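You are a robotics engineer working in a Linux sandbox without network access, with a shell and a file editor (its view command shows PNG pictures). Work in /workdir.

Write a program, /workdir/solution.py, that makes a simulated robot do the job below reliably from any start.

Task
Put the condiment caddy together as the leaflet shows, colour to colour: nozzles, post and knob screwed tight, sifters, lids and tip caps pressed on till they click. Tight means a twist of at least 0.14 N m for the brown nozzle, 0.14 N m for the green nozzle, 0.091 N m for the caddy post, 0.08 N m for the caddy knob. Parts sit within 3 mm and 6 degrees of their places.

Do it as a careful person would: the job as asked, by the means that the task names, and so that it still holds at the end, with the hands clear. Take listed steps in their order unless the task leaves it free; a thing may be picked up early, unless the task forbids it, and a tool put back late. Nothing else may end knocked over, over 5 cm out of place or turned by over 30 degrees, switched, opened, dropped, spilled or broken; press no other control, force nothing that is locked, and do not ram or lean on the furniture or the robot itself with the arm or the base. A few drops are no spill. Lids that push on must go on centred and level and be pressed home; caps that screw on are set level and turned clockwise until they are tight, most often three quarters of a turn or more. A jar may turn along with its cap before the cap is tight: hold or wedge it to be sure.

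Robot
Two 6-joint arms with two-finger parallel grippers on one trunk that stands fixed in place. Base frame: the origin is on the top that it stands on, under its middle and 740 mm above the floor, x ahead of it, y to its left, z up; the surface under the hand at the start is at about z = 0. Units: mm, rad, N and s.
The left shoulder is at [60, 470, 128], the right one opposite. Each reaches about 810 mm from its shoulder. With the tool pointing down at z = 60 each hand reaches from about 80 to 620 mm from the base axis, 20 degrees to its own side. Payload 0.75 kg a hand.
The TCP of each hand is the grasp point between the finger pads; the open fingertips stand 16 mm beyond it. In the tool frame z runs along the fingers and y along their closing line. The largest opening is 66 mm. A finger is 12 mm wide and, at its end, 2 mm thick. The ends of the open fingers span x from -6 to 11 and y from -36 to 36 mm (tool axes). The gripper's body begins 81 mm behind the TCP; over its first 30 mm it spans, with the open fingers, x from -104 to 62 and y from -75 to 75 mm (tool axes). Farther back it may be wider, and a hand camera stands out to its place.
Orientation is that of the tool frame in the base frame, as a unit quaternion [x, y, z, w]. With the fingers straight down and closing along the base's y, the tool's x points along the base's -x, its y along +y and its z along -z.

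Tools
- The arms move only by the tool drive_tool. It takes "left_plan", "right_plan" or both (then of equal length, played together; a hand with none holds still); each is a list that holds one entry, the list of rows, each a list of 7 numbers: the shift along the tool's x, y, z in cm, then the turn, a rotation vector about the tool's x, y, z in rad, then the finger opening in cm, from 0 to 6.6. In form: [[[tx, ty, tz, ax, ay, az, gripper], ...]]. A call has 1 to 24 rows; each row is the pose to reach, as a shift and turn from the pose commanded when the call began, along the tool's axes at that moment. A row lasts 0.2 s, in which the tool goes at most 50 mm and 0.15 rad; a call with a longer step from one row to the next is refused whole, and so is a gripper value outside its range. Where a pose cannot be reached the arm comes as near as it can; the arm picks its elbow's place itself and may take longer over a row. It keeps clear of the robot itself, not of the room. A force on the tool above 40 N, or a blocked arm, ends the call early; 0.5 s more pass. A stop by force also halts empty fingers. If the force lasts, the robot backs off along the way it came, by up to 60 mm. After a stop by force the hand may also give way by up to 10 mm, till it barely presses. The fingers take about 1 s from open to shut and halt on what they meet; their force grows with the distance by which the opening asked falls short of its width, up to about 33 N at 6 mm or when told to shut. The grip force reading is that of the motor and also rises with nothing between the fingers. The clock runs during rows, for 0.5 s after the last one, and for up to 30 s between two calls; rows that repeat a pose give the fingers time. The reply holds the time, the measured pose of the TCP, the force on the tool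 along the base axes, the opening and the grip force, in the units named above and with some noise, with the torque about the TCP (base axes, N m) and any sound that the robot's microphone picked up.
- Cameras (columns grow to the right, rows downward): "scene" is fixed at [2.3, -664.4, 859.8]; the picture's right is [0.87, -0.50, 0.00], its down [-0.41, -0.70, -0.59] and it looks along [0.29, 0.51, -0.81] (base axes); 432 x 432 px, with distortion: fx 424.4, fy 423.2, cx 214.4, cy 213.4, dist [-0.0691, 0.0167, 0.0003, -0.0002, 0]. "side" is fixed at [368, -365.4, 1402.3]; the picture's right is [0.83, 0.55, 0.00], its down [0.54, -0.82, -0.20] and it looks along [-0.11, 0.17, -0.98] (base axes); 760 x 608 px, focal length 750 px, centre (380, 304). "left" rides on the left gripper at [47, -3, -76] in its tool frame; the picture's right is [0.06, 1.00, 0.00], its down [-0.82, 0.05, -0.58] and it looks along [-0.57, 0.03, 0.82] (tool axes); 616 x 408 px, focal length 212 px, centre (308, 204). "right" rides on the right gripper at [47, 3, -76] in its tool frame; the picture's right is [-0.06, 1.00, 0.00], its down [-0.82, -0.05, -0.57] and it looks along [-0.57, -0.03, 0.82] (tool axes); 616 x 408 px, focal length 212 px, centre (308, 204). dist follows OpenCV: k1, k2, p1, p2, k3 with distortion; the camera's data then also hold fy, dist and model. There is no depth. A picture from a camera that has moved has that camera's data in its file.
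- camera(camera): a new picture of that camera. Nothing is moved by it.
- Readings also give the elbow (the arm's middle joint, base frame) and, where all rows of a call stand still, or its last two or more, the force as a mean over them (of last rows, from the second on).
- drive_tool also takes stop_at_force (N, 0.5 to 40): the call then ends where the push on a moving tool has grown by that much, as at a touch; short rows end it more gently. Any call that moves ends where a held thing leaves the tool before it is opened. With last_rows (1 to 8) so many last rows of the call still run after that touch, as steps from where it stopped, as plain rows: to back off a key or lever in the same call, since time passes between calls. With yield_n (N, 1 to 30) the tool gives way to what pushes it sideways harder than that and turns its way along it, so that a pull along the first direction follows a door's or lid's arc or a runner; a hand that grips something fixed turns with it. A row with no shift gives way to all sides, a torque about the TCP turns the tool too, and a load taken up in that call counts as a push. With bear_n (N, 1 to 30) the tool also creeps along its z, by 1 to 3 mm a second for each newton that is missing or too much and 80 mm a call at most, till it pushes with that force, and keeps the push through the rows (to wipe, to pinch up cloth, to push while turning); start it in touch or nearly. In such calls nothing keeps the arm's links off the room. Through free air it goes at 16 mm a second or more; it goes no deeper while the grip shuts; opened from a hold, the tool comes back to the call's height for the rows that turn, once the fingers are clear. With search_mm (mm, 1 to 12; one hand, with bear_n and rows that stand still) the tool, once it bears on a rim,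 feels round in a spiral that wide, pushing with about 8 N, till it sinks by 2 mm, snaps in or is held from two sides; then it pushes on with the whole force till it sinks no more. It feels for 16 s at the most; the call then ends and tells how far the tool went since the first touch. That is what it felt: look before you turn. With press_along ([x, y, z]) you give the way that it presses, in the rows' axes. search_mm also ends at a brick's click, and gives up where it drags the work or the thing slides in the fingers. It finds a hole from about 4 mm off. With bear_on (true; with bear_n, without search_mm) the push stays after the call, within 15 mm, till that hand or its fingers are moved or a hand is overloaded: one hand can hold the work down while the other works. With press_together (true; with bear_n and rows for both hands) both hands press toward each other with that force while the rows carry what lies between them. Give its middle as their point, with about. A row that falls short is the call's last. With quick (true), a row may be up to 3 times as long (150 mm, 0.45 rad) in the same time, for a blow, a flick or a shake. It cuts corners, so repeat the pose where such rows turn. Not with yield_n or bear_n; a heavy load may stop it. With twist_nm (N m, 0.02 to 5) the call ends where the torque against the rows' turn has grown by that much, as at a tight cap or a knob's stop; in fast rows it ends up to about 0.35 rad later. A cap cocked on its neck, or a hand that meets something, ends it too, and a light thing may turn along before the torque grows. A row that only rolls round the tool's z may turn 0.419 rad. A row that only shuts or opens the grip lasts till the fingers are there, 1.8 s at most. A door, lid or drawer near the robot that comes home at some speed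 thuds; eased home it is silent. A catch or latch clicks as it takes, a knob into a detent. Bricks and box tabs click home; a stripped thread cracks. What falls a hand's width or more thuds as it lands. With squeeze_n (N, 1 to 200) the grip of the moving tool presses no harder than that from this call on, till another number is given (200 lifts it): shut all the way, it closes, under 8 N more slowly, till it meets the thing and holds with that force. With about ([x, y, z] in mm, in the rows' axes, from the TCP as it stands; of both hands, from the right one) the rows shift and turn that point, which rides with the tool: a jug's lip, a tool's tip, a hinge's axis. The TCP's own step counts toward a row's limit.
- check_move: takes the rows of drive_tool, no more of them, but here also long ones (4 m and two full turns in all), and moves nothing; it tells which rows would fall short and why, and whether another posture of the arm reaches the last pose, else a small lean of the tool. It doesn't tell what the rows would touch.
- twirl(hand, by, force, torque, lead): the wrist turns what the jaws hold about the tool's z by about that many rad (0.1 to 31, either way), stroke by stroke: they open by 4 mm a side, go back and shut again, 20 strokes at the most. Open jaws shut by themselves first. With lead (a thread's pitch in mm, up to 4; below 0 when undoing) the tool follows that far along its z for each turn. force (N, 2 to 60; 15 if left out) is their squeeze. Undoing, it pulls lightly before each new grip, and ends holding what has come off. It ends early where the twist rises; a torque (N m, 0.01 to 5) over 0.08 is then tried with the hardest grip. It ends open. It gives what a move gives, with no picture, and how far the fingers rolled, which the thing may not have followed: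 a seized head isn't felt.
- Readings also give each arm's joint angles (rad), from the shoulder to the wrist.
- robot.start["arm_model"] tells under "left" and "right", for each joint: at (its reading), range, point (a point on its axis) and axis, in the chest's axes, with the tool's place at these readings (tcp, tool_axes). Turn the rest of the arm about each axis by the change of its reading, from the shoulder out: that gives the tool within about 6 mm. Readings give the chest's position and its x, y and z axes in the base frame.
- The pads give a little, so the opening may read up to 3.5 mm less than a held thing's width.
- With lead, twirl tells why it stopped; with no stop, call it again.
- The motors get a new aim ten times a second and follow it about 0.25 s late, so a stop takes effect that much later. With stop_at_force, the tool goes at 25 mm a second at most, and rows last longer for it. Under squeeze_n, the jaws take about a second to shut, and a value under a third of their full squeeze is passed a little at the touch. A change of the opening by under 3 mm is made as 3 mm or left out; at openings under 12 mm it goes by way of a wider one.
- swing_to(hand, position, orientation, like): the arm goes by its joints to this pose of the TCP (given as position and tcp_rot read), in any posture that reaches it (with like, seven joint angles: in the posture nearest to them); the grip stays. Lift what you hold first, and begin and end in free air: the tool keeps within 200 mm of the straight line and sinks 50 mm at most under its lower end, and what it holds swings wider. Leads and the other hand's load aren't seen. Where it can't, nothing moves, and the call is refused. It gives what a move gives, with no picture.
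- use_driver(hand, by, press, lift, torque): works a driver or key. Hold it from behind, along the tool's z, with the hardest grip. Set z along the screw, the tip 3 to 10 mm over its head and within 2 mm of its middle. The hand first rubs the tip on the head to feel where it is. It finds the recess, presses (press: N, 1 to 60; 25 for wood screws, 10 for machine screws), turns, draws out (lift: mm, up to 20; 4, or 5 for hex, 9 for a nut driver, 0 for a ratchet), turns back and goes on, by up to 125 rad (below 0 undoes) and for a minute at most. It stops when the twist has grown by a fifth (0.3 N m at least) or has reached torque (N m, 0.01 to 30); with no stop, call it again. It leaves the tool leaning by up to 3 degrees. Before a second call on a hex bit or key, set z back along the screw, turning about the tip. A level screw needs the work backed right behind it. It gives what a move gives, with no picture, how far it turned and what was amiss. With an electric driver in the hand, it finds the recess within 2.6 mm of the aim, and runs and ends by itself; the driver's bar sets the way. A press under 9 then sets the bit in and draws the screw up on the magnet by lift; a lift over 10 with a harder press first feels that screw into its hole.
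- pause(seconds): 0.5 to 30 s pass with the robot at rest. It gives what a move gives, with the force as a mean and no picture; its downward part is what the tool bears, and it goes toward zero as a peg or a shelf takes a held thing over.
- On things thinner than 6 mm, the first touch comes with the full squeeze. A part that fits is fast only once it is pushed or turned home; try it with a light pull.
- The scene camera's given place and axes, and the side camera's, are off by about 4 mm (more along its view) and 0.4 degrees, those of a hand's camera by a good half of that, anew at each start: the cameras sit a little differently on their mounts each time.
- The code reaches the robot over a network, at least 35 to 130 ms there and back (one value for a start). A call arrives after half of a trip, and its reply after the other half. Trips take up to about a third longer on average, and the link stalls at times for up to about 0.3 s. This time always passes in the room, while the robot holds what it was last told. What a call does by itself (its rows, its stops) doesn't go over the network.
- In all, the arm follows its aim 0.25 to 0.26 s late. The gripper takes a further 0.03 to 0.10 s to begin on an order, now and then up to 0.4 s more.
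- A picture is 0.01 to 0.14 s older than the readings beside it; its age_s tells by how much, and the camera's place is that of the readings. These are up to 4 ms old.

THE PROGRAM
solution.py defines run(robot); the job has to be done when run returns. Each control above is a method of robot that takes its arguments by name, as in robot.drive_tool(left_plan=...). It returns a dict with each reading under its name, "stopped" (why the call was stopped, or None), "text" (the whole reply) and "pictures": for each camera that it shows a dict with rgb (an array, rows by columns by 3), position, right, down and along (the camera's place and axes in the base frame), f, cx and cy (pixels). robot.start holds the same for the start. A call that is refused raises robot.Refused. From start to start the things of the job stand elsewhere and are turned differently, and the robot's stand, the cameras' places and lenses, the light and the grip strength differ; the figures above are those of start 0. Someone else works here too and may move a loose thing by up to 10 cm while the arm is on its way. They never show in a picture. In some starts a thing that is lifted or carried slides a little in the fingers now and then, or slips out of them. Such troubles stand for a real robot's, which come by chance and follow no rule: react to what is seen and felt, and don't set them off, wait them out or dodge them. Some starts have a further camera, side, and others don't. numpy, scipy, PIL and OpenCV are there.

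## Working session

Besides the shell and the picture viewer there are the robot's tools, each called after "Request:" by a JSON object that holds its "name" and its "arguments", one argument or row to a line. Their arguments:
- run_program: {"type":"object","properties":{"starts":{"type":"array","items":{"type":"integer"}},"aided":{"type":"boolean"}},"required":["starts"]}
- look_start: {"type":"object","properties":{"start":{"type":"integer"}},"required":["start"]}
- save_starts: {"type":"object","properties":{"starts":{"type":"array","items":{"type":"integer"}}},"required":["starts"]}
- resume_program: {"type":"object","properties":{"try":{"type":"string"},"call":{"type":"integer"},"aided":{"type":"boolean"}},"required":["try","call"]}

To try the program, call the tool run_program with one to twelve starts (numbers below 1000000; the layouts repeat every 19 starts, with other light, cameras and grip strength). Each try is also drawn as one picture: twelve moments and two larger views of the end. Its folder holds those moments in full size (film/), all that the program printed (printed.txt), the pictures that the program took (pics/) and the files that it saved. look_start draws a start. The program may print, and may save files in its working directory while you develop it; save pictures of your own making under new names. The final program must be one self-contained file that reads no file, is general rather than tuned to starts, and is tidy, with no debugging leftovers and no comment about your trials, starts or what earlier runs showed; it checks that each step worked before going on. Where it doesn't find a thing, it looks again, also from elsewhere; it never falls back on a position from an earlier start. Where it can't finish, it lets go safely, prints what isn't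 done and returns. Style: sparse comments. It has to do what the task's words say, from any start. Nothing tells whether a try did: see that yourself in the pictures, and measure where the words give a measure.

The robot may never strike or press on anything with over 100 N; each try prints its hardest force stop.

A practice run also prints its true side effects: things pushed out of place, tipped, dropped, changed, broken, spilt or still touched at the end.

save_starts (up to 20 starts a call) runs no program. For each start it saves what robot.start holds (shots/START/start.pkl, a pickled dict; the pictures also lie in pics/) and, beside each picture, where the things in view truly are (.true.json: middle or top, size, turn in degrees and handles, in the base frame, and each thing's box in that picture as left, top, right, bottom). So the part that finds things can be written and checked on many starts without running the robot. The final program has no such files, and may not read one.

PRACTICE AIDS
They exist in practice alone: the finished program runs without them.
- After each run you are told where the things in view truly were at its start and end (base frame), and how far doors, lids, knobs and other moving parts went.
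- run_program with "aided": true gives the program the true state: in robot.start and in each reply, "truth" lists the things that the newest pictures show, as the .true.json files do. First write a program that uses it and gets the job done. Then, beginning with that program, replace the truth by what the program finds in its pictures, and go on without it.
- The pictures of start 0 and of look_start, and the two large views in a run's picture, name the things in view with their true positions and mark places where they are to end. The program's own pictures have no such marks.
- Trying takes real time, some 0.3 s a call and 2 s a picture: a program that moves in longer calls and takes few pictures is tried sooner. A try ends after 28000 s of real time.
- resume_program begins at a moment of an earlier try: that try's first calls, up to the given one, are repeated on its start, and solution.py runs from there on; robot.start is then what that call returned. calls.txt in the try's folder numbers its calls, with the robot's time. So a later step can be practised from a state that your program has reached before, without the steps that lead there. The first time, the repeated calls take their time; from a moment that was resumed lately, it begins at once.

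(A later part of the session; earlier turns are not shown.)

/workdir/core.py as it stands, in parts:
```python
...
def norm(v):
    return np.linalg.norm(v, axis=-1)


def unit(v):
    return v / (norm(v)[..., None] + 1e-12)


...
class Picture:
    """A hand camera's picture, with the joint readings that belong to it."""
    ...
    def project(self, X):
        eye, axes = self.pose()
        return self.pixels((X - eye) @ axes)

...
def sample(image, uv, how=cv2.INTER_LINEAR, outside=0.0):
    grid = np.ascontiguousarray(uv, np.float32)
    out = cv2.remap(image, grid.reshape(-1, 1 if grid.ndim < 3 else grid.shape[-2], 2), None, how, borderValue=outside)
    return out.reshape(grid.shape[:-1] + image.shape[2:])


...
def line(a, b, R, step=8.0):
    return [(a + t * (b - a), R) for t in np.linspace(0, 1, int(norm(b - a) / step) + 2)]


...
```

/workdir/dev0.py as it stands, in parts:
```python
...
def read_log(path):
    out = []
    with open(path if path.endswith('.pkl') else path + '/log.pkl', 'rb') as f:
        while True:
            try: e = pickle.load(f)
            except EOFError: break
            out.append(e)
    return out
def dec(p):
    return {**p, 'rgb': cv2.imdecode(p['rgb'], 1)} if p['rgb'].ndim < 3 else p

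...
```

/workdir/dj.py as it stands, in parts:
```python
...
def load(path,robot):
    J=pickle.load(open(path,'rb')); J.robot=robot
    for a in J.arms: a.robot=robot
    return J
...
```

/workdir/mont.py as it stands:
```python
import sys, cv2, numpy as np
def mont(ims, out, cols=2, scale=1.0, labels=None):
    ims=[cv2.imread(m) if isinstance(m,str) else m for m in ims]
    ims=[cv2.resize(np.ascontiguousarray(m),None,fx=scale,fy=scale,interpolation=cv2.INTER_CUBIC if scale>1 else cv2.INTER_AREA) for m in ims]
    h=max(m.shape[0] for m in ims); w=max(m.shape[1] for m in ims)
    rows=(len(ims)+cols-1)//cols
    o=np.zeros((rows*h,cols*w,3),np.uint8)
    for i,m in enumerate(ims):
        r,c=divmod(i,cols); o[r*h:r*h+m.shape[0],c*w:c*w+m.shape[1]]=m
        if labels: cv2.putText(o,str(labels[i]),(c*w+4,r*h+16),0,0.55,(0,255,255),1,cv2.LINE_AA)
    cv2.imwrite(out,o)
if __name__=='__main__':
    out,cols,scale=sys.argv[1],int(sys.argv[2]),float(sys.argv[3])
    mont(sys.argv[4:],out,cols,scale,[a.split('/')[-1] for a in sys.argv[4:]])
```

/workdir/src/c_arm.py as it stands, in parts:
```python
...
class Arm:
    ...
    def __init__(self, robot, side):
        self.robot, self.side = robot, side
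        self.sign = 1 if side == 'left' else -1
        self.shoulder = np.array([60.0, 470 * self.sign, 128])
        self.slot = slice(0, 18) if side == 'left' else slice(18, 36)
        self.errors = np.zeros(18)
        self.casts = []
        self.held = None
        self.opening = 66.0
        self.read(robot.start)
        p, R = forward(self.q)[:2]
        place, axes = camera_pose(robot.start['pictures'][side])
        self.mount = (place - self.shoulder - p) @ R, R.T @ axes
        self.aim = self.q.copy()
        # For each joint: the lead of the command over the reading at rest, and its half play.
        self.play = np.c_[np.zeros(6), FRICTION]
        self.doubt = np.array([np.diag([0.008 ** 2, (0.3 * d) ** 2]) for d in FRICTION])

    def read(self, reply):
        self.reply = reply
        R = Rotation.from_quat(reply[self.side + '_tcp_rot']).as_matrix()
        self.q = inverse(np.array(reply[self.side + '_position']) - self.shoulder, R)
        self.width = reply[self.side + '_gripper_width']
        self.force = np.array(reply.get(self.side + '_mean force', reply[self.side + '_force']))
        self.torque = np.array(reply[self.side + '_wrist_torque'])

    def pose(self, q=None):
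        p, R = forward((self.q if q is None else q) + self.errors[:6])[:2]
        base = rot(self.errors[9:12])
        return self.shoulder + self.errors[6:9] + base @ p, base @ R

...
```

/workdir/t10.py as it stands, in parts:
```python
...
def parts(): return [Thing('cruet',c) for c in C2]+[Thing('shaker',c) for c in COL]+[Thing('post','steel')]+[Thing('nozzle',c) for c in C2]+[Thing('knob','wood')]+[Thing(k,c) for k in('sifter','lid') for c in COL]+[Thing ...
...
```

```bash
cd /workdir && ls start0/pics runs runs/008_start0 | head -100; cat runs/008_start0/printed.txt | cut -c1-220 | head -60; python3 -c "
import json;d=json.load(open('shots/0/pics/'+[f for f in __import__('os').listdir('shots/0/pics') if 'side' in f and 'true' in f][0]));print(json.dumps(d)[:3000])"
```

```text
runs:
002_start0
003_start0
004_start0
005_start1
005_start12
005_start15
005_start17
005_start7
005_start9
006_start0
007_start0
008_start0

runs/008_start0:
brown cruet around.png
brown cruet done.ck
brown cruet held.png
brown cruet hover.png
brown cruet left.png
brown cruet near.ck
brown cruet near.png
brown cruet over.png
brown cruet pressed.png
calls.txt
film
film.png
grey lid around.png
grey lid done.ck
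grey lid held.png
grey lid hover.png
grey lid left.png
grey lid near.ck
grey lid near.png
grey lid over.png
grey lid pressed.png
grey shaker around.png
grey shaker done.ck
grey shaker held.png
grey shaker hover.png
grey shaker left.png
grey shaker near.ck
grey shaker near.png
grey shaker over.png
grey shaker pressed.png
log.pkl
pics
printed.txt
red sifter around.png
red sifter done.ck
red sifter held.png
red sifter hover.png
red sifter left.png
red sifter near.ck
red sifter near.png
red sifter over.png
red sifter pressed.png
solution.py
survey.ck
yellow shaker around.png
yellow shaker done.ck
yellow shaker held.png
yellow shaker hover.png
yellow shaker left.png
yellow shaker near.ck
yellow shaker near.png
yellow shaker over.png
yellow shaker pressed.png

start0/pics:
000_left.json
000_left.png
000_right.json
000_right.png
000_scene.json
000_scene.png
000_side.json
000_side.png
{'caddy': [360.0, -137.0, -0.0], 'tray': [348.0, -415.0, 0.0], 'green cruet': [375.0, 90.0, 4.0], 'brown cruet': [423.0, -450.0, 4.0], 'yellow shaker': [348.0, -520.0, 4.0], 'red shaker': [409.0, 172.0, 4.0], 'grey shake
checkpoint survey call 21
pick grey shaker 8.766571141827177 1.0471975511965976
  seen grey shaker hover {'tray': 0.95, 'grey lid': 0.73, 'red lid': 0.77, 'green nozzle': 0.62, 'grey shaker': 0.53, 'brown cruet': 0.21, 'post': 0.22}
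down           t47.3 [ 423.2 -377.1   50.1] tilt [ 0.1 -0.2] F [-4.4 -1.2  0. ] T [ 0.03 -0.04  0.05] w 55.1 0.1
[ 422.7  -377.09   50.25]
  seen grey shaker around {'grey lid': 0.72, 'green nozzle': 0.33, 'grey shaker': 0.43, 'brown cruet': 0.11, 'post': 0.26}
shut           t49.2 [ 423.8 -377.4   50.6] tilt [ 0.1 -0.2] F [-2.2 -0.6 -0. ] T [0.01 0.02 0.02] w 40.5 33.1
[ 2.71  0.   46.41] [ 0. -0. -1.]
  seen grey shaker held {'tray': 0.76, 'grey lid': 0.7, 'red lid': 0.77, 'green nozzle': 0.48, 'brown cruet': 0.17, 'grey shaker': 0.52}
in hand [ 2.91  0.11 45.03] [ 0.84 -0.05]
place 12.0 0.0
  seen grey shaker over {'caddy': 0.73, 'grey shaker': 0.39, 'yellow sifter': 0.73, 'grey lid': 0.72, 'red lid': 0.72, 'brown nozzle': 0.68, 'green nozzle': 0.78, 'blue sifter': 0.72, 'red sifter': 0.68}
  seen grey shaker near {'caddy': 0.71, 'grey shaker': 0.44, 'yellow sifter': 0.7, 'grey lid': 0.69, 'red lid': 0.72}
in hand [ 3.02  0.08 44.99] [ 0.82 -0.05]
near           t63.3 [ 307.4 -157.6   80.3] tilt [-1.2 -0.1] F [ 2.9  2.6 -1.2] T [-0.08  0.02 -0.03] w 40.5 33.2
      part off [-0.1  0.4 19.4]
checkpoint grey shaker near call 48
h 18.0         t64.4 [ 307.6 -158.    80.3] tilt [-0.9 -0.1] F [ 2.2  2.5 -0.4] T [ 0.    0.04 -0.02] w 40.5 32.6
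      part off [ 0.3 -0.  19.4]
h 16.0         t65.8 [ 307.5 -158.5   77.4] tilt [-0.6 -0.2] F [0.8 0.2 1.1] T [-0.02  0.07  0.02] w 40.5 32.7
      part off [ 0.5 -0.6 16.5]
h 14.0         t67.2 [ 307.7 -158.8   74.6] tilt [-0.7 -0.3] F [-0.   0.2  0.9] T [ 0.02 -0.01  0.01] w 40.5 33.4
      part off [ 0.6 -1.  13.7]
h 12.0         t68.3 [ 307.7 -158.6   73.4] tilt [-0.7 -0.3] F [0.4 0.5 0.8] T [-0.03  0.   -0.02] w 40.5 32.9
      part off [ 0.6 -0.8 12.5]
h 10.0         t69.7 [ 307.9 -158.6   71.1] tilt [-0.7 -0.3] F [0.6 0.4 0.9] T [-0.03  0.03  0.05] w 40.5 33.5
      part off [ 0.8 -0.8 10.2]
h 8.0          t71.1 [ 308.4 -158.2   68.3] tilt [-0.7 -0.2] F [0.3 0.6 1.1] T [-0.01 -0.02 -0.04] w 40.5 33.0
      part off [ 1.2 -0.3  7.4]
h 6.0          t72.2 [ 307.8 -158.    67.6] tilt [-0.7 -0.2] F [ 0.  -0.3  0.6] T [ 0.04 -0.02 -0.04] w 40.5 32.5
      part off [ 0.6 -0.1  6.7]
h 4.0          t73.6 [ 307.6 -158.    65.4] tilt [-0.7 -0.2] F [0.4 0.1 0.9] T [-0.08 -0.02 -0.03] w 40.5 33.1
      part off [ 0.5 -0.1  4.5]
h 2.0          t75.0 [ 307.3 -158.2   62.7] tilt [-0.7 -0.2] F [0.2 0.3 1.3] T [-0.05  0.01 -0.04] w 40.5 33.2
      part off [ 0.2 -0.3  1.8]
h 0.0          t76.1 [ 307.4 -158.1   62.6] tilt [-0.7 -0. ] F [-1.  -0.4  6.3] T [-0.11 -0.05 -0.05] w 40.5 33.5
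      part off [ 0.3 -0.1  1.7]
h -2.0         t77.5 [ 307.8 -157.8   62.5] tilt [-0.7 -0. ] F [-1.5 -1.1  9.2] T [-0.18 -0.03 -0.05] w 40.5 33.1
      part off [0.7 0.2 1.6]
F 5            t78.7 [ 307.9 -157.8   62.4] tilt [-0.6  0.1] F [-1.1 -0.2 12.9] T [-0.15 -0.02 -0.06] w 40.5 33.3
      part off [0.9 0.3 1.5]
  seen grey shaker pressed {'caddy': 0.66, 'grey shaker': 0.41, 'yellow sifter': 0.62, 'grey lid': 0.77, 'red lid': 0.74}
eased          t79.9 [ 307.9 -157.8   62.8] tilt [-0.6  0.1] F [-0.4 -1.5  1.9] T [-0.03 -0.09 -0.04] w 40.5 32.9
      part off [0.9 0.3 1.9]
  seen grey shaker left {'caddy': 0.71, 'yellow sifter': 0.76, 'grey lid': 0.71, 'brown nozzle': 0.69, 'red lid': 0.75, 'green nozzle': 0.81, 'blue sifter': 0.72, 'red sifter': 0.75, 'grey shaker': 0.67}
RESULT [-0.43  0.03  2.93] [-0.16  0.34] caddy [ 359.76 -136.93   -0.04]
checkpoint grey shaker done call 65
pick yellow shaker 12.0 0.0
  seen yellow shaker hover {'tray': 0.92, 'grey lid': 0.66, 'green nozzle': 0.54, 'blue sifter': 0.64, 'red sifter': 0.72, 'brown cruet': 0.56, 'yellow shaker': 0.56}
down           t95.0 [ 350.4 -520.    50.9] tilt [0.1 0.2] F [ 0.1  0.8 -1.5] T [-0.03 -0.06 -0.01] w 55.4 0.1
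[ 350.7  -520.01   50.18]
  seen yellow shaker around {'tray': 0.89, 'green nozzle': 0.54, 'blue sifter': 0.62, 'red sifter': 0.66, 'brown cruet': 0.5, 'yellow shaker': 0.33}
shut           t96.6 [ 350.5 -520.3   51.9] tilt [0.3 0.2] F [-0.1  0.1 -0.6] T [-0.05 -0.06  0.  ] w 40.8 32.9
[ 2.55  0.   47.72] [-0.  0. -1.]
  seen yellow shaker held {'green nozzle': 0.62, 'blue sifter': 0.66, 'red sifter': 0.71, 'yellow shaker': 0.39}
in hand [ 2.55  0.   47.72] [-0.27  0.27]
place 12.0 0.0
  seen yellow shaker over {'caddy': 0.7, 'yellow sifter': 0.69, 'grey lid': 0.6, 'green cruet': 0.54, 'grey shaker': 0.17, 'yellow shaker': 0.45}
  seen yellow shaker near {'caddy': 0.64, 'yellow shaker': 0.47, 'yellow sifter': 0.67, 'green cruet': 0.61, 'grey shaker': 0.12}
{"time_s": 0.0, "things": [{"name": "condiment caddy", "centre": [364.0, -138.0, 16.0], "size": [184.0, 184.0, 32.0], "yaw": -100.0, "tilt": 0, "foot_top_z": [0.0, 32.0], "box": [395, 311, 494, 401]}, {"name": "blue salt shaker", "centre": [424.0, 240.0, 38.0], "size": [42.0, 42.0, 68.0], "yaw": -102.0, "tilt": 0, "foot_top_z": [4.0, 72.0], "box": [564, 197, 585, 217]}, {"name": "grey pepper shaker", "centre": [424.0, -380.0, 38.0], "size": [42.0, 42.0, 68.0], "yaw": -78.0, "tilt": 0, "foot_top_z": [4.0, 72.0], "box": [389, 469, 414, 495]}, {"name": "brown soy sauce cruet", "centre": [424.0, -450.0, 59.0], "size": [42.0, 42.0, 110.0], "yaw": -114.0, "tilt": 0, "foot_top_z": [4.0, 114.0], "box": [367, 503, 392, 531]}, {"name": "red chilli shaker", "centre": [415.0, 171.0, 38.0], "size": [42.0, 42.0, 68.0], "yaw": -122.0, "tilt": 0, "foot_top_z": [4.0, 72.0], "box": [542, 214, 571, 244]}, {"name": "yellow garlic shaker", "centre": [350.0, -520.0, 38.0], "size": [42.0, 42.0, 68.0], "yaw": -78.0, "tilt": 0, "foot_top_z": [4.0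, 72.0], "box": [309, 513, 335, 541]}, {"name": "green vinegar cruet", "centre": [380.0, 89.0, 59.0], "size": [42.0, 42.0, 110.0], "yaw": 111.0, "tilt": 0, "foot_top_z": [4.0, 114.0], "box": [504, 235, 535, 269]}, {"name": "blue sifter", "centre": [284.0, -396.0, 11.0], "size": [41.0, 41.0, 14.0], "yaw": 34.0, "tilt": 0, "foot_top_z": [4.0, 18.0], "box": [320, 434, 343, 457]}, {"name": "blue shaker lid", "centre": [265.0, 101.0, 14.0], "size": [43.0, 43.0, 20.0], "yaw": -26.0, "tilt": 0, "foot_top_z": [4.0, 24.0], "box": [456, 208, 479, 232]}, {"name": "grey sifter", "centre": [276.0, 170.0, 11.0], "size": [41.0, 41.0, 14.0], "yaw": 90.0, "tilt": 0, "foot_top_z": [4.0, 18.0], "box": [480, 185, 501, 206]}, {"name": "grey shaker lid", "centre": [346.0, -293.0, 14.0], "size": [43.0, 43.0, 20.0], "yaw": 167.0, "tilt": 0, "foot_top_z": [4.0, 24.0], "box": [379, 404, 403, 428]}, {"name": "brown nozzle", "centre": [276.0, 30.0, 22.0], "size": [34.0, 34.0, 35.0], "yaw": 90.0, "tilt": 0, "foot_top_z": [4.0, 39.0], "box": [443, 244, 462, 263]}, {"name": "brown tip cap", "centre": [276.0, -450.0, 17.0], "size": [19.0, 19.0, 25.0], "yaw": 90.0, "tilt": 0, "foot_top_z": [4.0, 29.0], "box": [305, 463, 316, 474]}, {"name": "red sifter", "centre": [350.0, -450.0, 11.0], "size": [41.0, 41.0, 14.0], "yaw": 90.0, "tilt": 0, "foot_top_z": [4.0, 18.0], "box": [333, 479, 357, 503]}, {"name": "red shaker lid", "centre": [267.0, -317.0, 14.0], "size": [43.0, 43.0, 20.0], "yaw": 165.0, "tilt": 0, "foot_top_z": [4.0, 24.0], "box": [336, 391, 359, 415]}, {"name": "yellow sifter", "centre": [360.0, 17.0, 11.0], "size": [41.0, 41.0, 14.0], "yaw": 141.0, "tilt": 0, "foot_top_z": [4.0, 18.0], "box": [480, 273, 497, 294]}]}
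```

View /workdir/start0/pics/000_side.png

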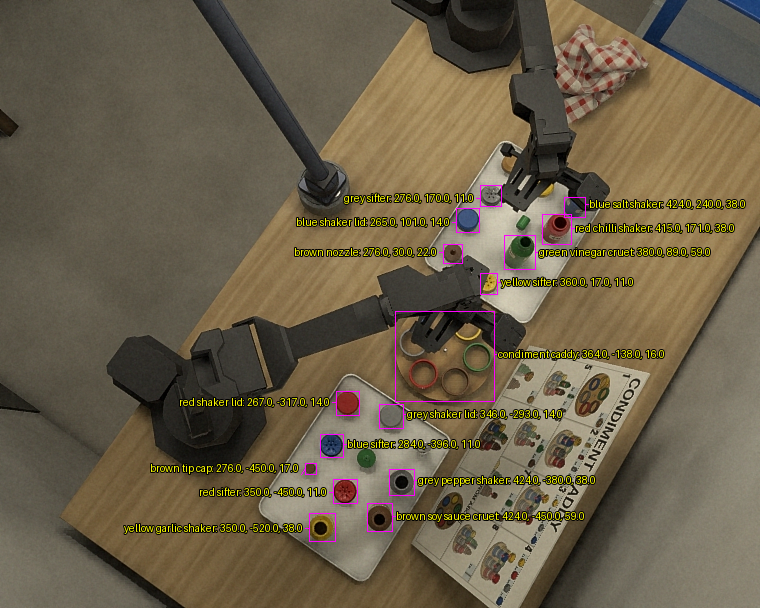

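```bash
cd /workdir && ls -lat v | head -50; ls runs/008_start0/pics | wc -l; ls runs/008_start0/pics | head -70; sed -n 1,30p runs/008_start0/calls.txt | cut -c1-200
```

```text
total 12604
-rw-r--r-- 1 agent agent 4404026 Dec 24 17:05 a.png
drwxr-xr-x 9 agent agent    4096 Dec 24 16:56 ..
-rw-r--r-- 1 agent agent 2110960 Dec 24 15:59 c.png
-rw-r--r-- 1 agent agent 4861712 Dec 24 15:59 b.png
-rw-r--r-- 1 agent agent 1512138 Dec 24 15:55 d.png
drwxr-xr-x 2 agent agent    4096 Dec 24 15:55 .
98
000_left.json
000_left.png
000_right.json
000_right.png
000_scene.json
000_scene.png
000_side.json
000_side.png
002_left.json
002_left.png
004_right.json
004_right.png
007_left.json
007_left.png
009_left.json
009_left.png
012_left.json
012_left.png
014_left.json
014_left.png
016_right.json
016_right.png
019_right.json
019_right.png
021_right.json
021_right.png
024_right.json
024_right.png
028_right.json
028_right.png
038_right.json
038_right.png
042_right.json
042_right.png
045_right.json
045_right.png
051_right.json
051_right.png
073_right.json
073_right.png
078_right.json
078_right.png
081_right.json
081_right.png
092_right.json
092_right.png
096_right.json
096_right.png
098_right.json
098_right.png
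105_right.json
105_right.png
122_right.json
122_right.png
126_right.json
126_right.png
129_right.json
129_right.png
132_right.json
132_right.png
135_right.json
135_right.png
138_right.json
138_right.png
144_right.json
144_right.png
162_right.json
162_right.png
167_right.json
167_right.png
1 1.4 s drive_tool
2 1.5 s camera
3 2.9 s drive_tool
4 3.0 s camera
5 5.6 s drive_tool
6 5.7 s camera
7 8.1 s drive_tool
8 8.2 s camera
9 12.0 s drive_tool
10 12.1 s camera
11 14.6 s drive_tool
12 14.6 s camera
13 16.7 s drive_tool
14 16.7 s camera
15 19.3 s drive_tool
16 19.3 s camera
17 23.1 s drive_tool
18 23.2 s camera
19 25.6 s drive_tool
20 25.7 s camera
21 37.0 s drive_tool
22 39.6 s drive_tool
23 39.7 s camera
24 41.1 s drive_tool
25 41.9 s drive_tool
26 42.6 s drive_tool
27 43.4 s drive_tool
28 44.2 s drive_tool
29 45.7 s drive_tool
30 46.5 s drive_tool
```

View /workdir/v/d.png

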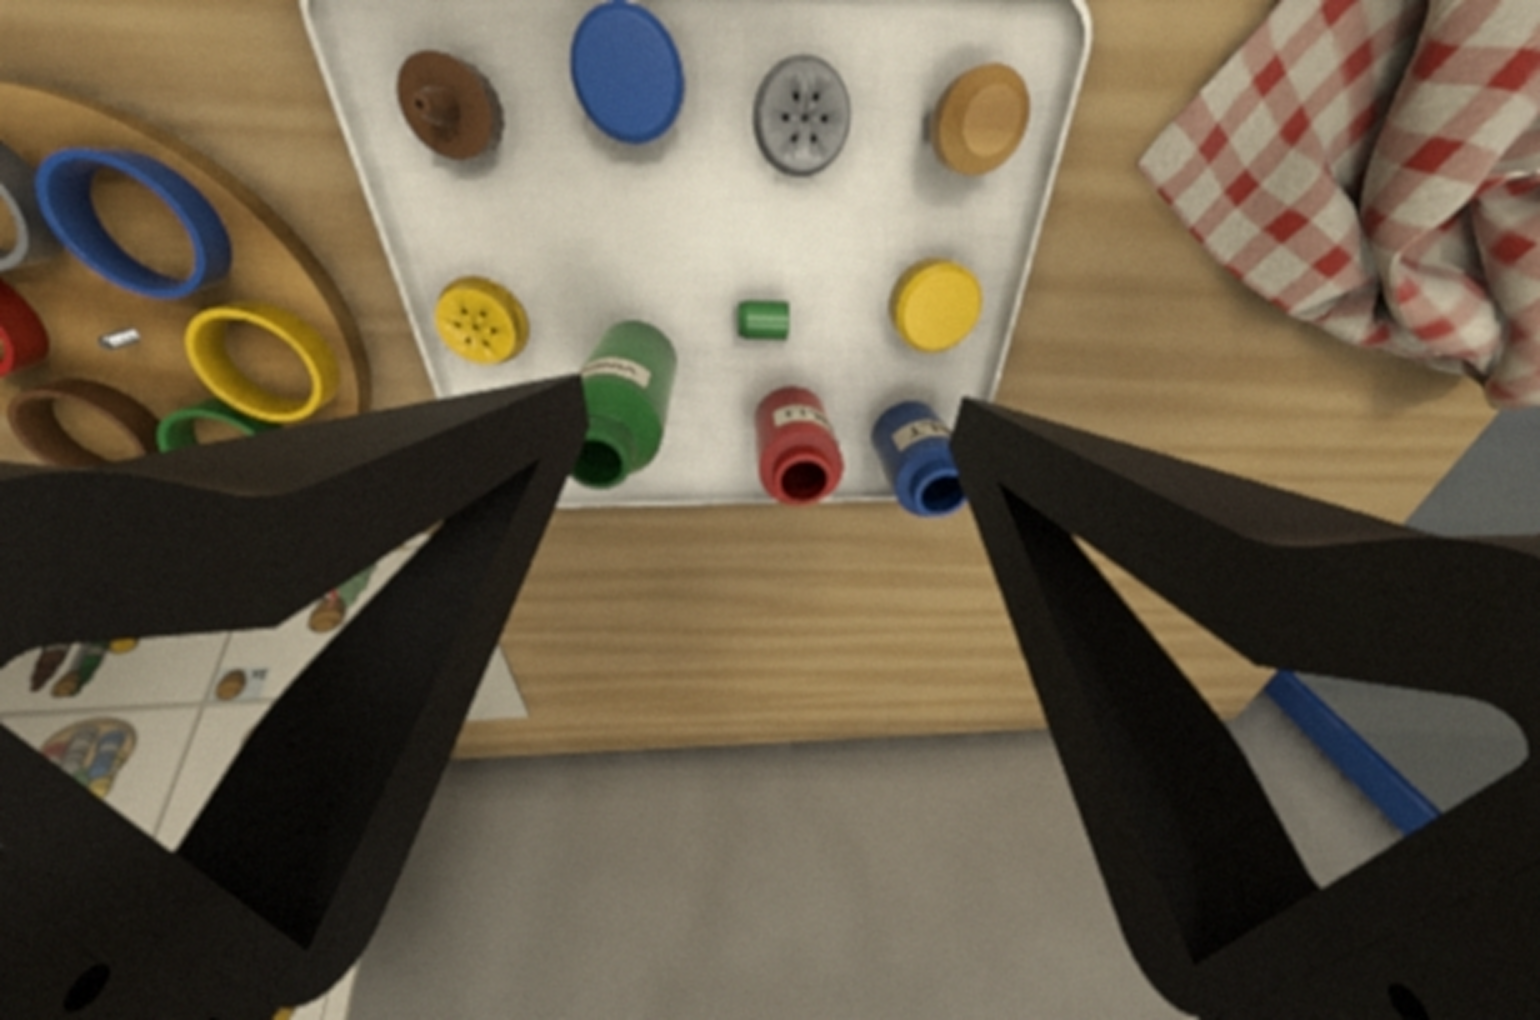

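```bash
cd /workdir/runs/008_start0 && python3 ../../mont.py ../../v/a.png 2 0.75 "grey shaker hover.png" "grey shaker near.png" "red sifter around.png" "red sifter near.png" "brown cruet hover.png" "brown cruet left.png"
```

```text
(no output)
```

View /workdir/v/a.png

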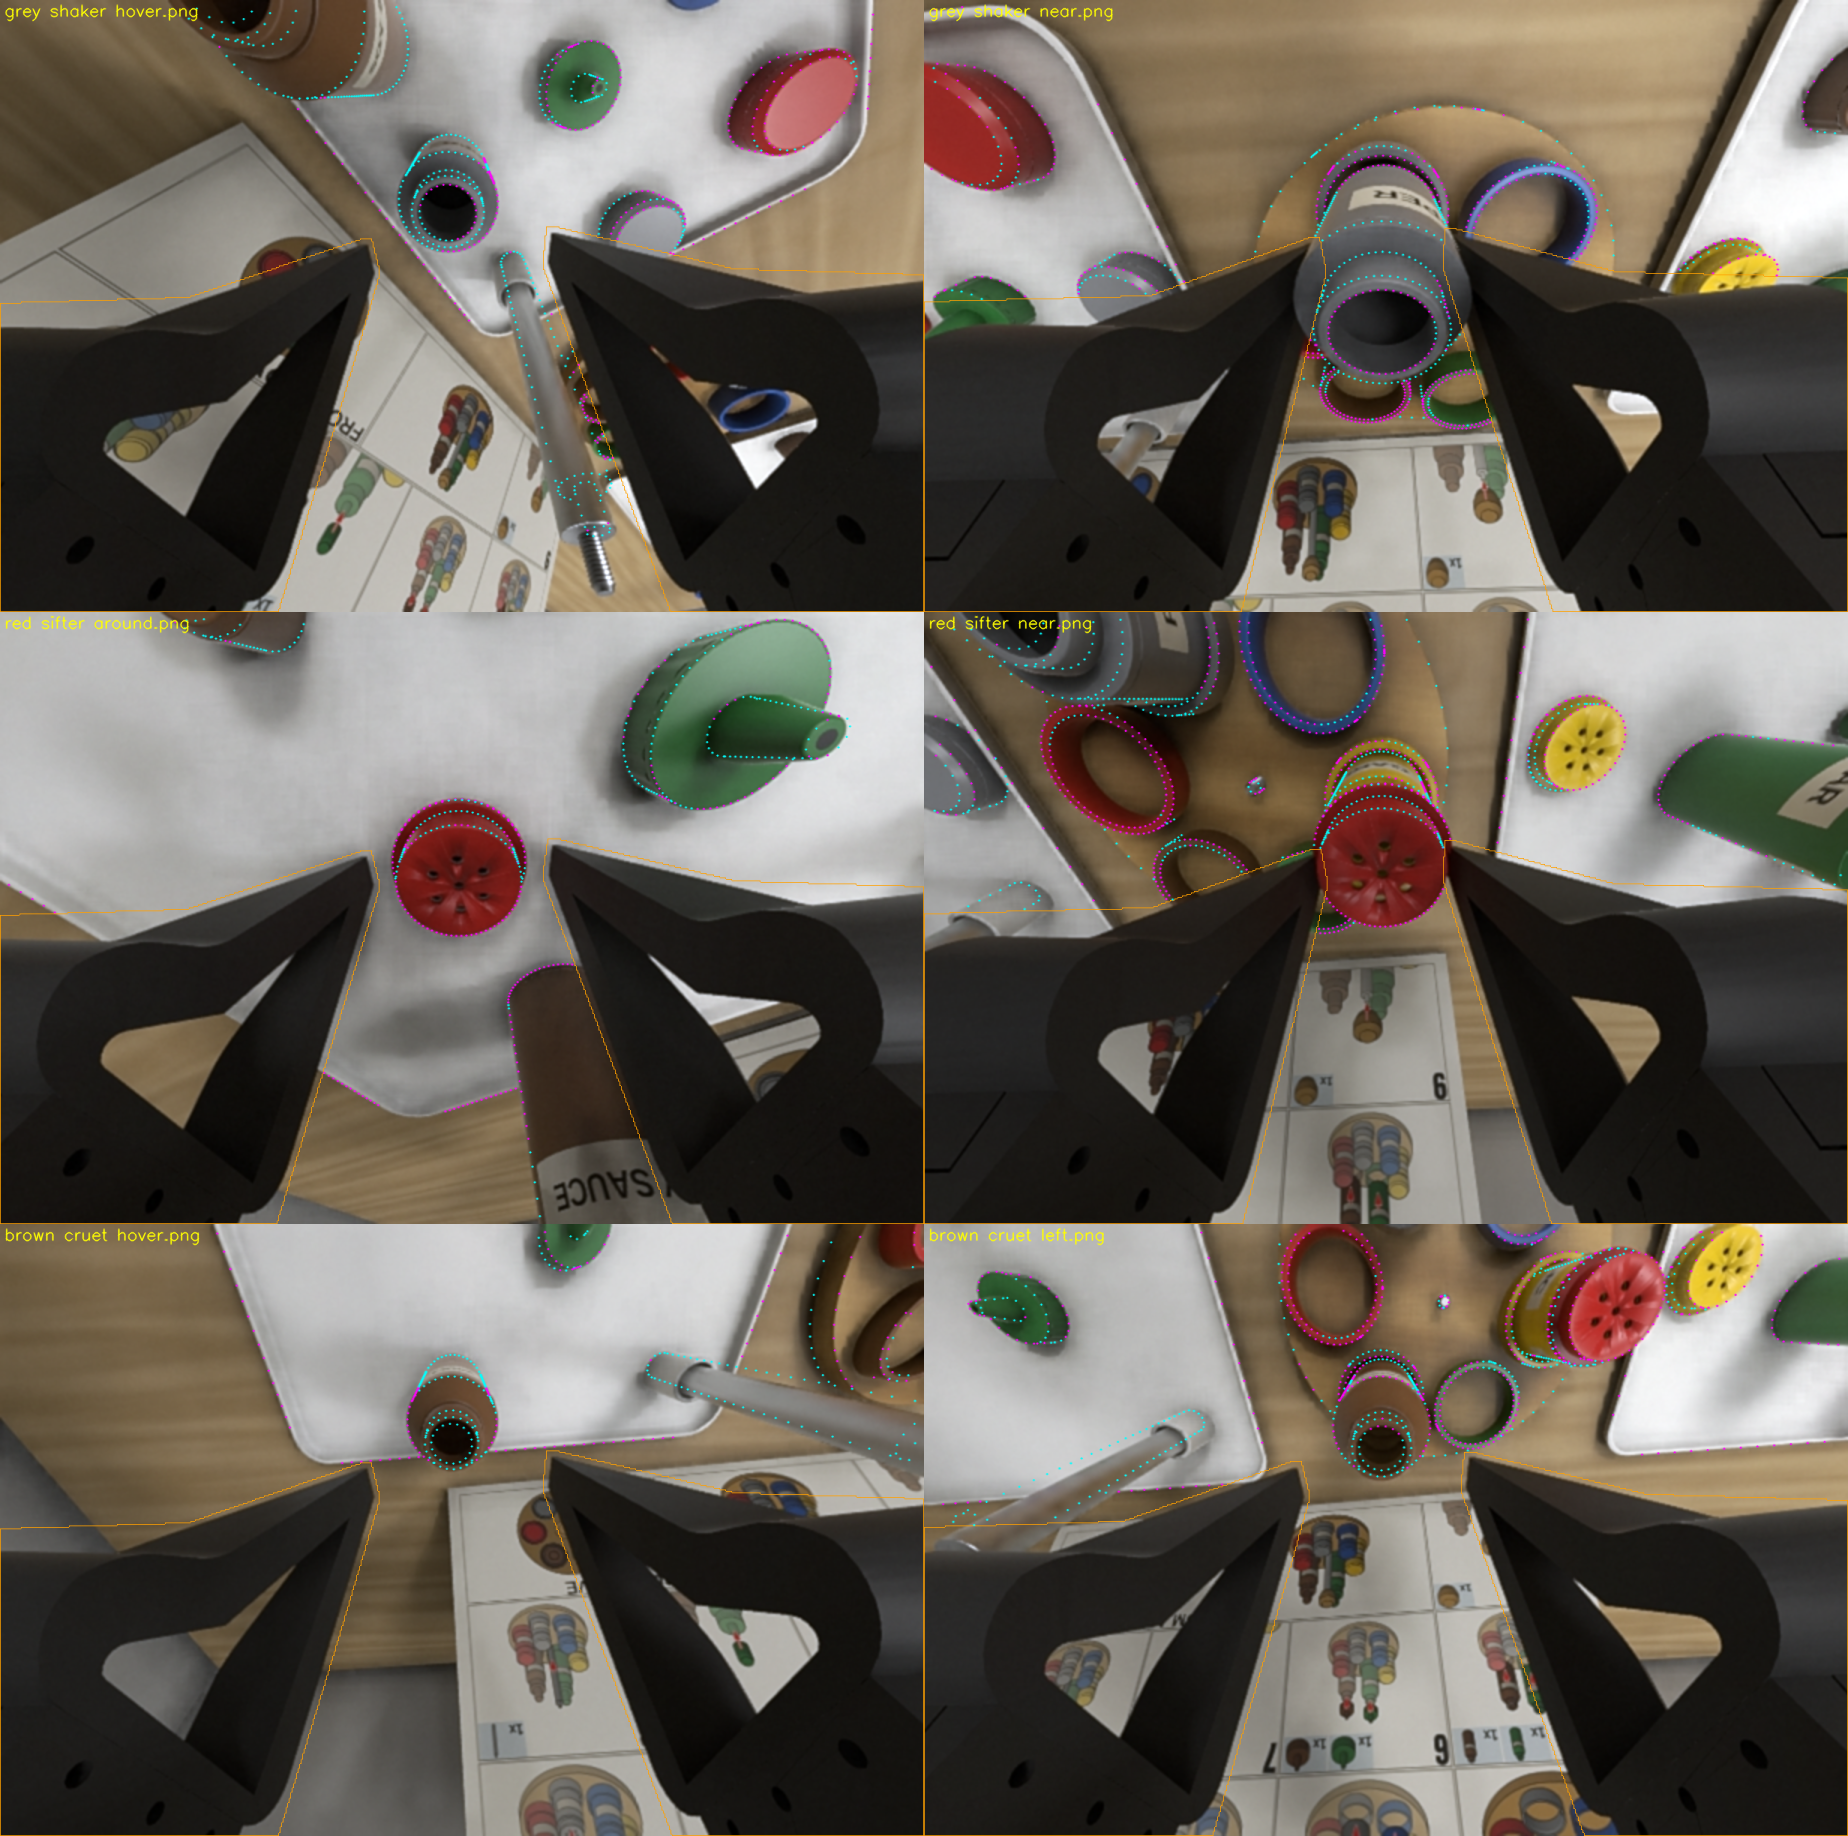

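```bash
cd /workdir && cat > t13.py <<'E'
from dj import *
L=read_log('runs/008_start0'); J=pickle.load(open('runs/008_start0/brown cruet done.ck','rb')); W=J.world
arms={a.side:a for a in J.arms}
pics=[]
for i,(name,kw,rep) in enumerate(L):
    for a in J.arms:
        if a.side+'_gripper_width' in rep: a.width=rep[a.side+'_gripper_width']
    if name=='camera': p=Picture(arms[kw['camera']],dec(rep['pictures'][kw['camera']])); p.n=i; pics.append(p)
post=J.parts['post','steel']; print(post.p,post.R[:,2],[ (t.p,np.degrees(np.arctan2(t.R[1,0],t.R[0,0]))) for t in W.things if t.kind=='tray'],J.caddy.p)
ims=[];lab=[]
def warp(pic,p,sc=4,w=30,z0=-5,z1=185):
    eye=pic.pose()[0]; d=unit((p-eye)*[1,1,0]); s=np.cross(d,UP)
    u,z=np.meshgrid(np.arange(-w,w,1/sc),np.arange(z1,z0,-1/sc))
    X=p*[1,1,0]+u[...,None]*s+z[...,None]*UP
    uv=pic.project(X); im=np.clip(sample(pic.plain,uv,cv2.INTER_CUBIC)*200,0,255).astype(np.uint8)[...,::-1].copy()
    for zz in range(0,int(z1),10): cv2.line(im,(0,int((z1-zz)*sc)),(12,int((z1-zz)*sc)),(0,255,255)); cv2.putText(im,str(zz),(14,int((z1-zz)*sc)+4),0,.35,(0,255,255))
    cv2.line(im,(w*sc,0),(w*sc,im.shape[0]),(255,0,255))
    return im,sample(pic.free,uv,cv2.INTER_NEAREST)[:,w*sc].mean(),np.degrees(np.arctan2(*d[1::-1])),norm((p-eye)[:2]),eye[2]
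if __name__=='__main__':
  p=np.array([float(x) for x in sys.argv[1:3]]+[0]) if len(sys.argv)>1 else post.p
  for pic in pics:
    im,f,a,d,z=warp(pic,p)
    if f>.8 and d>60: ims.append(im); lab.append(f'{pic.n} a{a:.0f} d{d:.0f} z{z:.0f}')
  print(lab); mont(ims[:16],'v/a.png',8,1,lab[:16])
E
OMP_NUM_THREADS=1 python3 t13.py
```

```text
[ 417.73 -311.88    3.96] [ 0. -0.  1.] [(array([344.43, 135.57,   0.02]), np.float64(0.2926500144344566)), (array([ 347.75, -414.75,   -0.01]), np.float64(0.3385797882122715))] [ 360.02 -136.87   -0.07]
['10 a-76 d517 z324', '14 a38 d84 z325', '18 a53 d198 z329', '23 a77 d101 z195', '183 a74 d139 z237']
```

View /workdir/v/a.png

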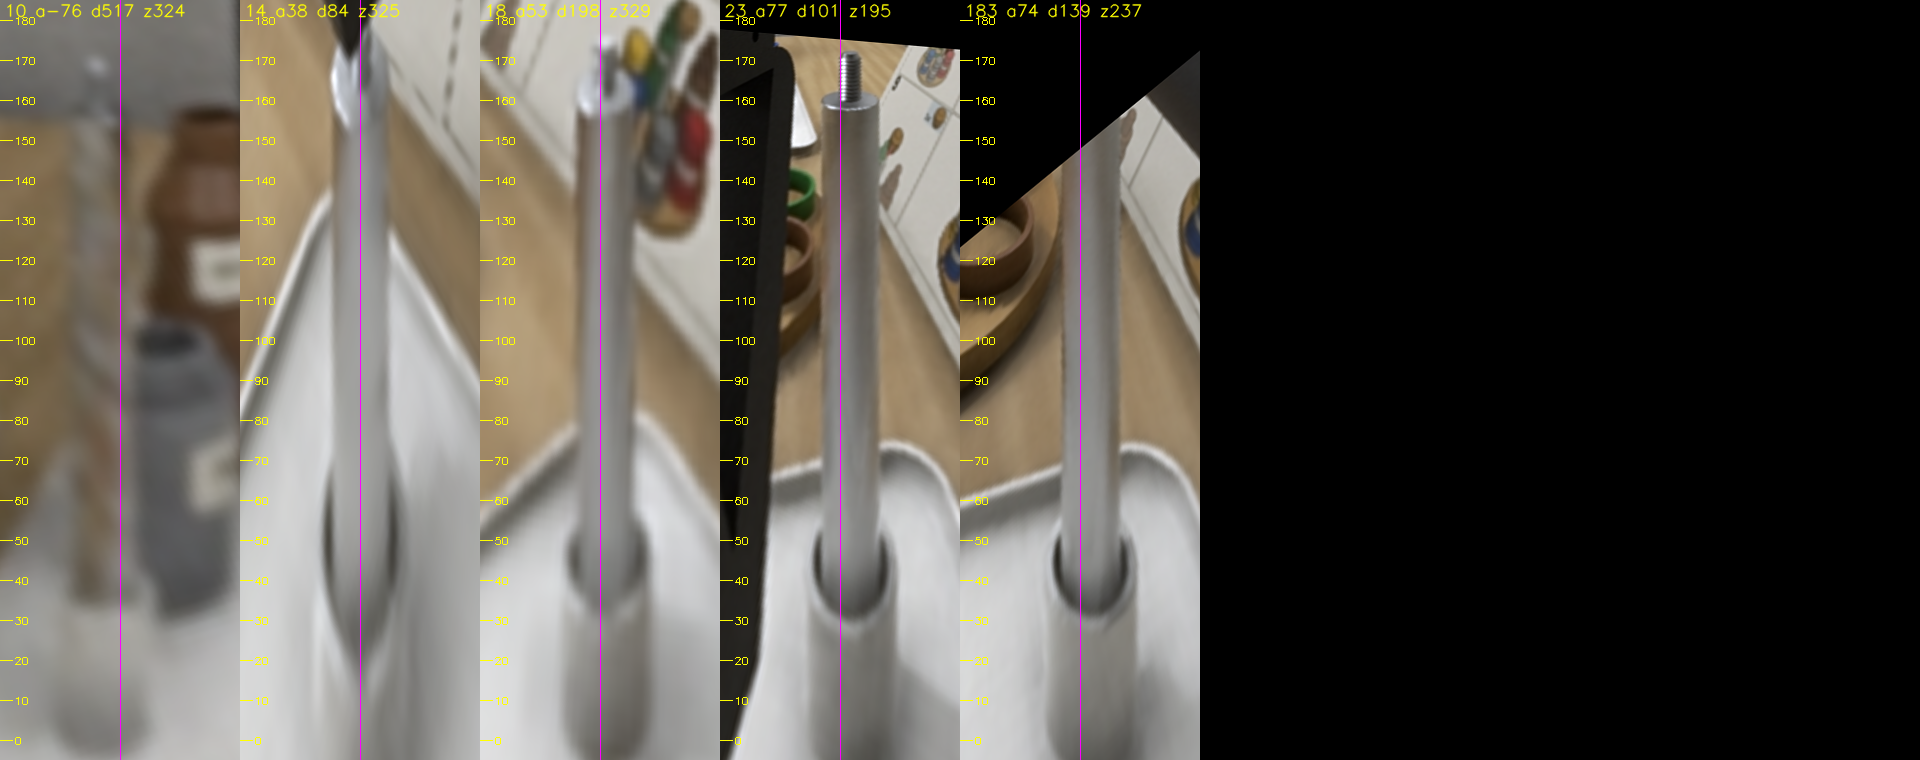

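```bash
cd /workdir && sed -i 's/if f>.8 and d>60/if f>.55 and 60<d<300/' t13.py && OMP_NUM_THREADS=1 python3 t13.py 421.2 -309.5
```

```text
[ 417.73 -311.88    3.96] [ 0. -0.  1.] [(array([344.43, 135.57,   0.02]), np.float64(0.2926500144344566)), (array([ 347.75, -414.75,   -0.01]), np.float64(0.3385797882122715))] [ 360.02 -136.87   -0.07]
['14 a38 d88 z325', '18 a53 d202 z329', '23 a76 d104 z195', '32 a76 d109 z124', '35 a77 d109 z162', '144 a20 d76 z159', '183 a73 d142 z237', '191 a-67 d151 z221', '219 a-69 d149 z241']
```

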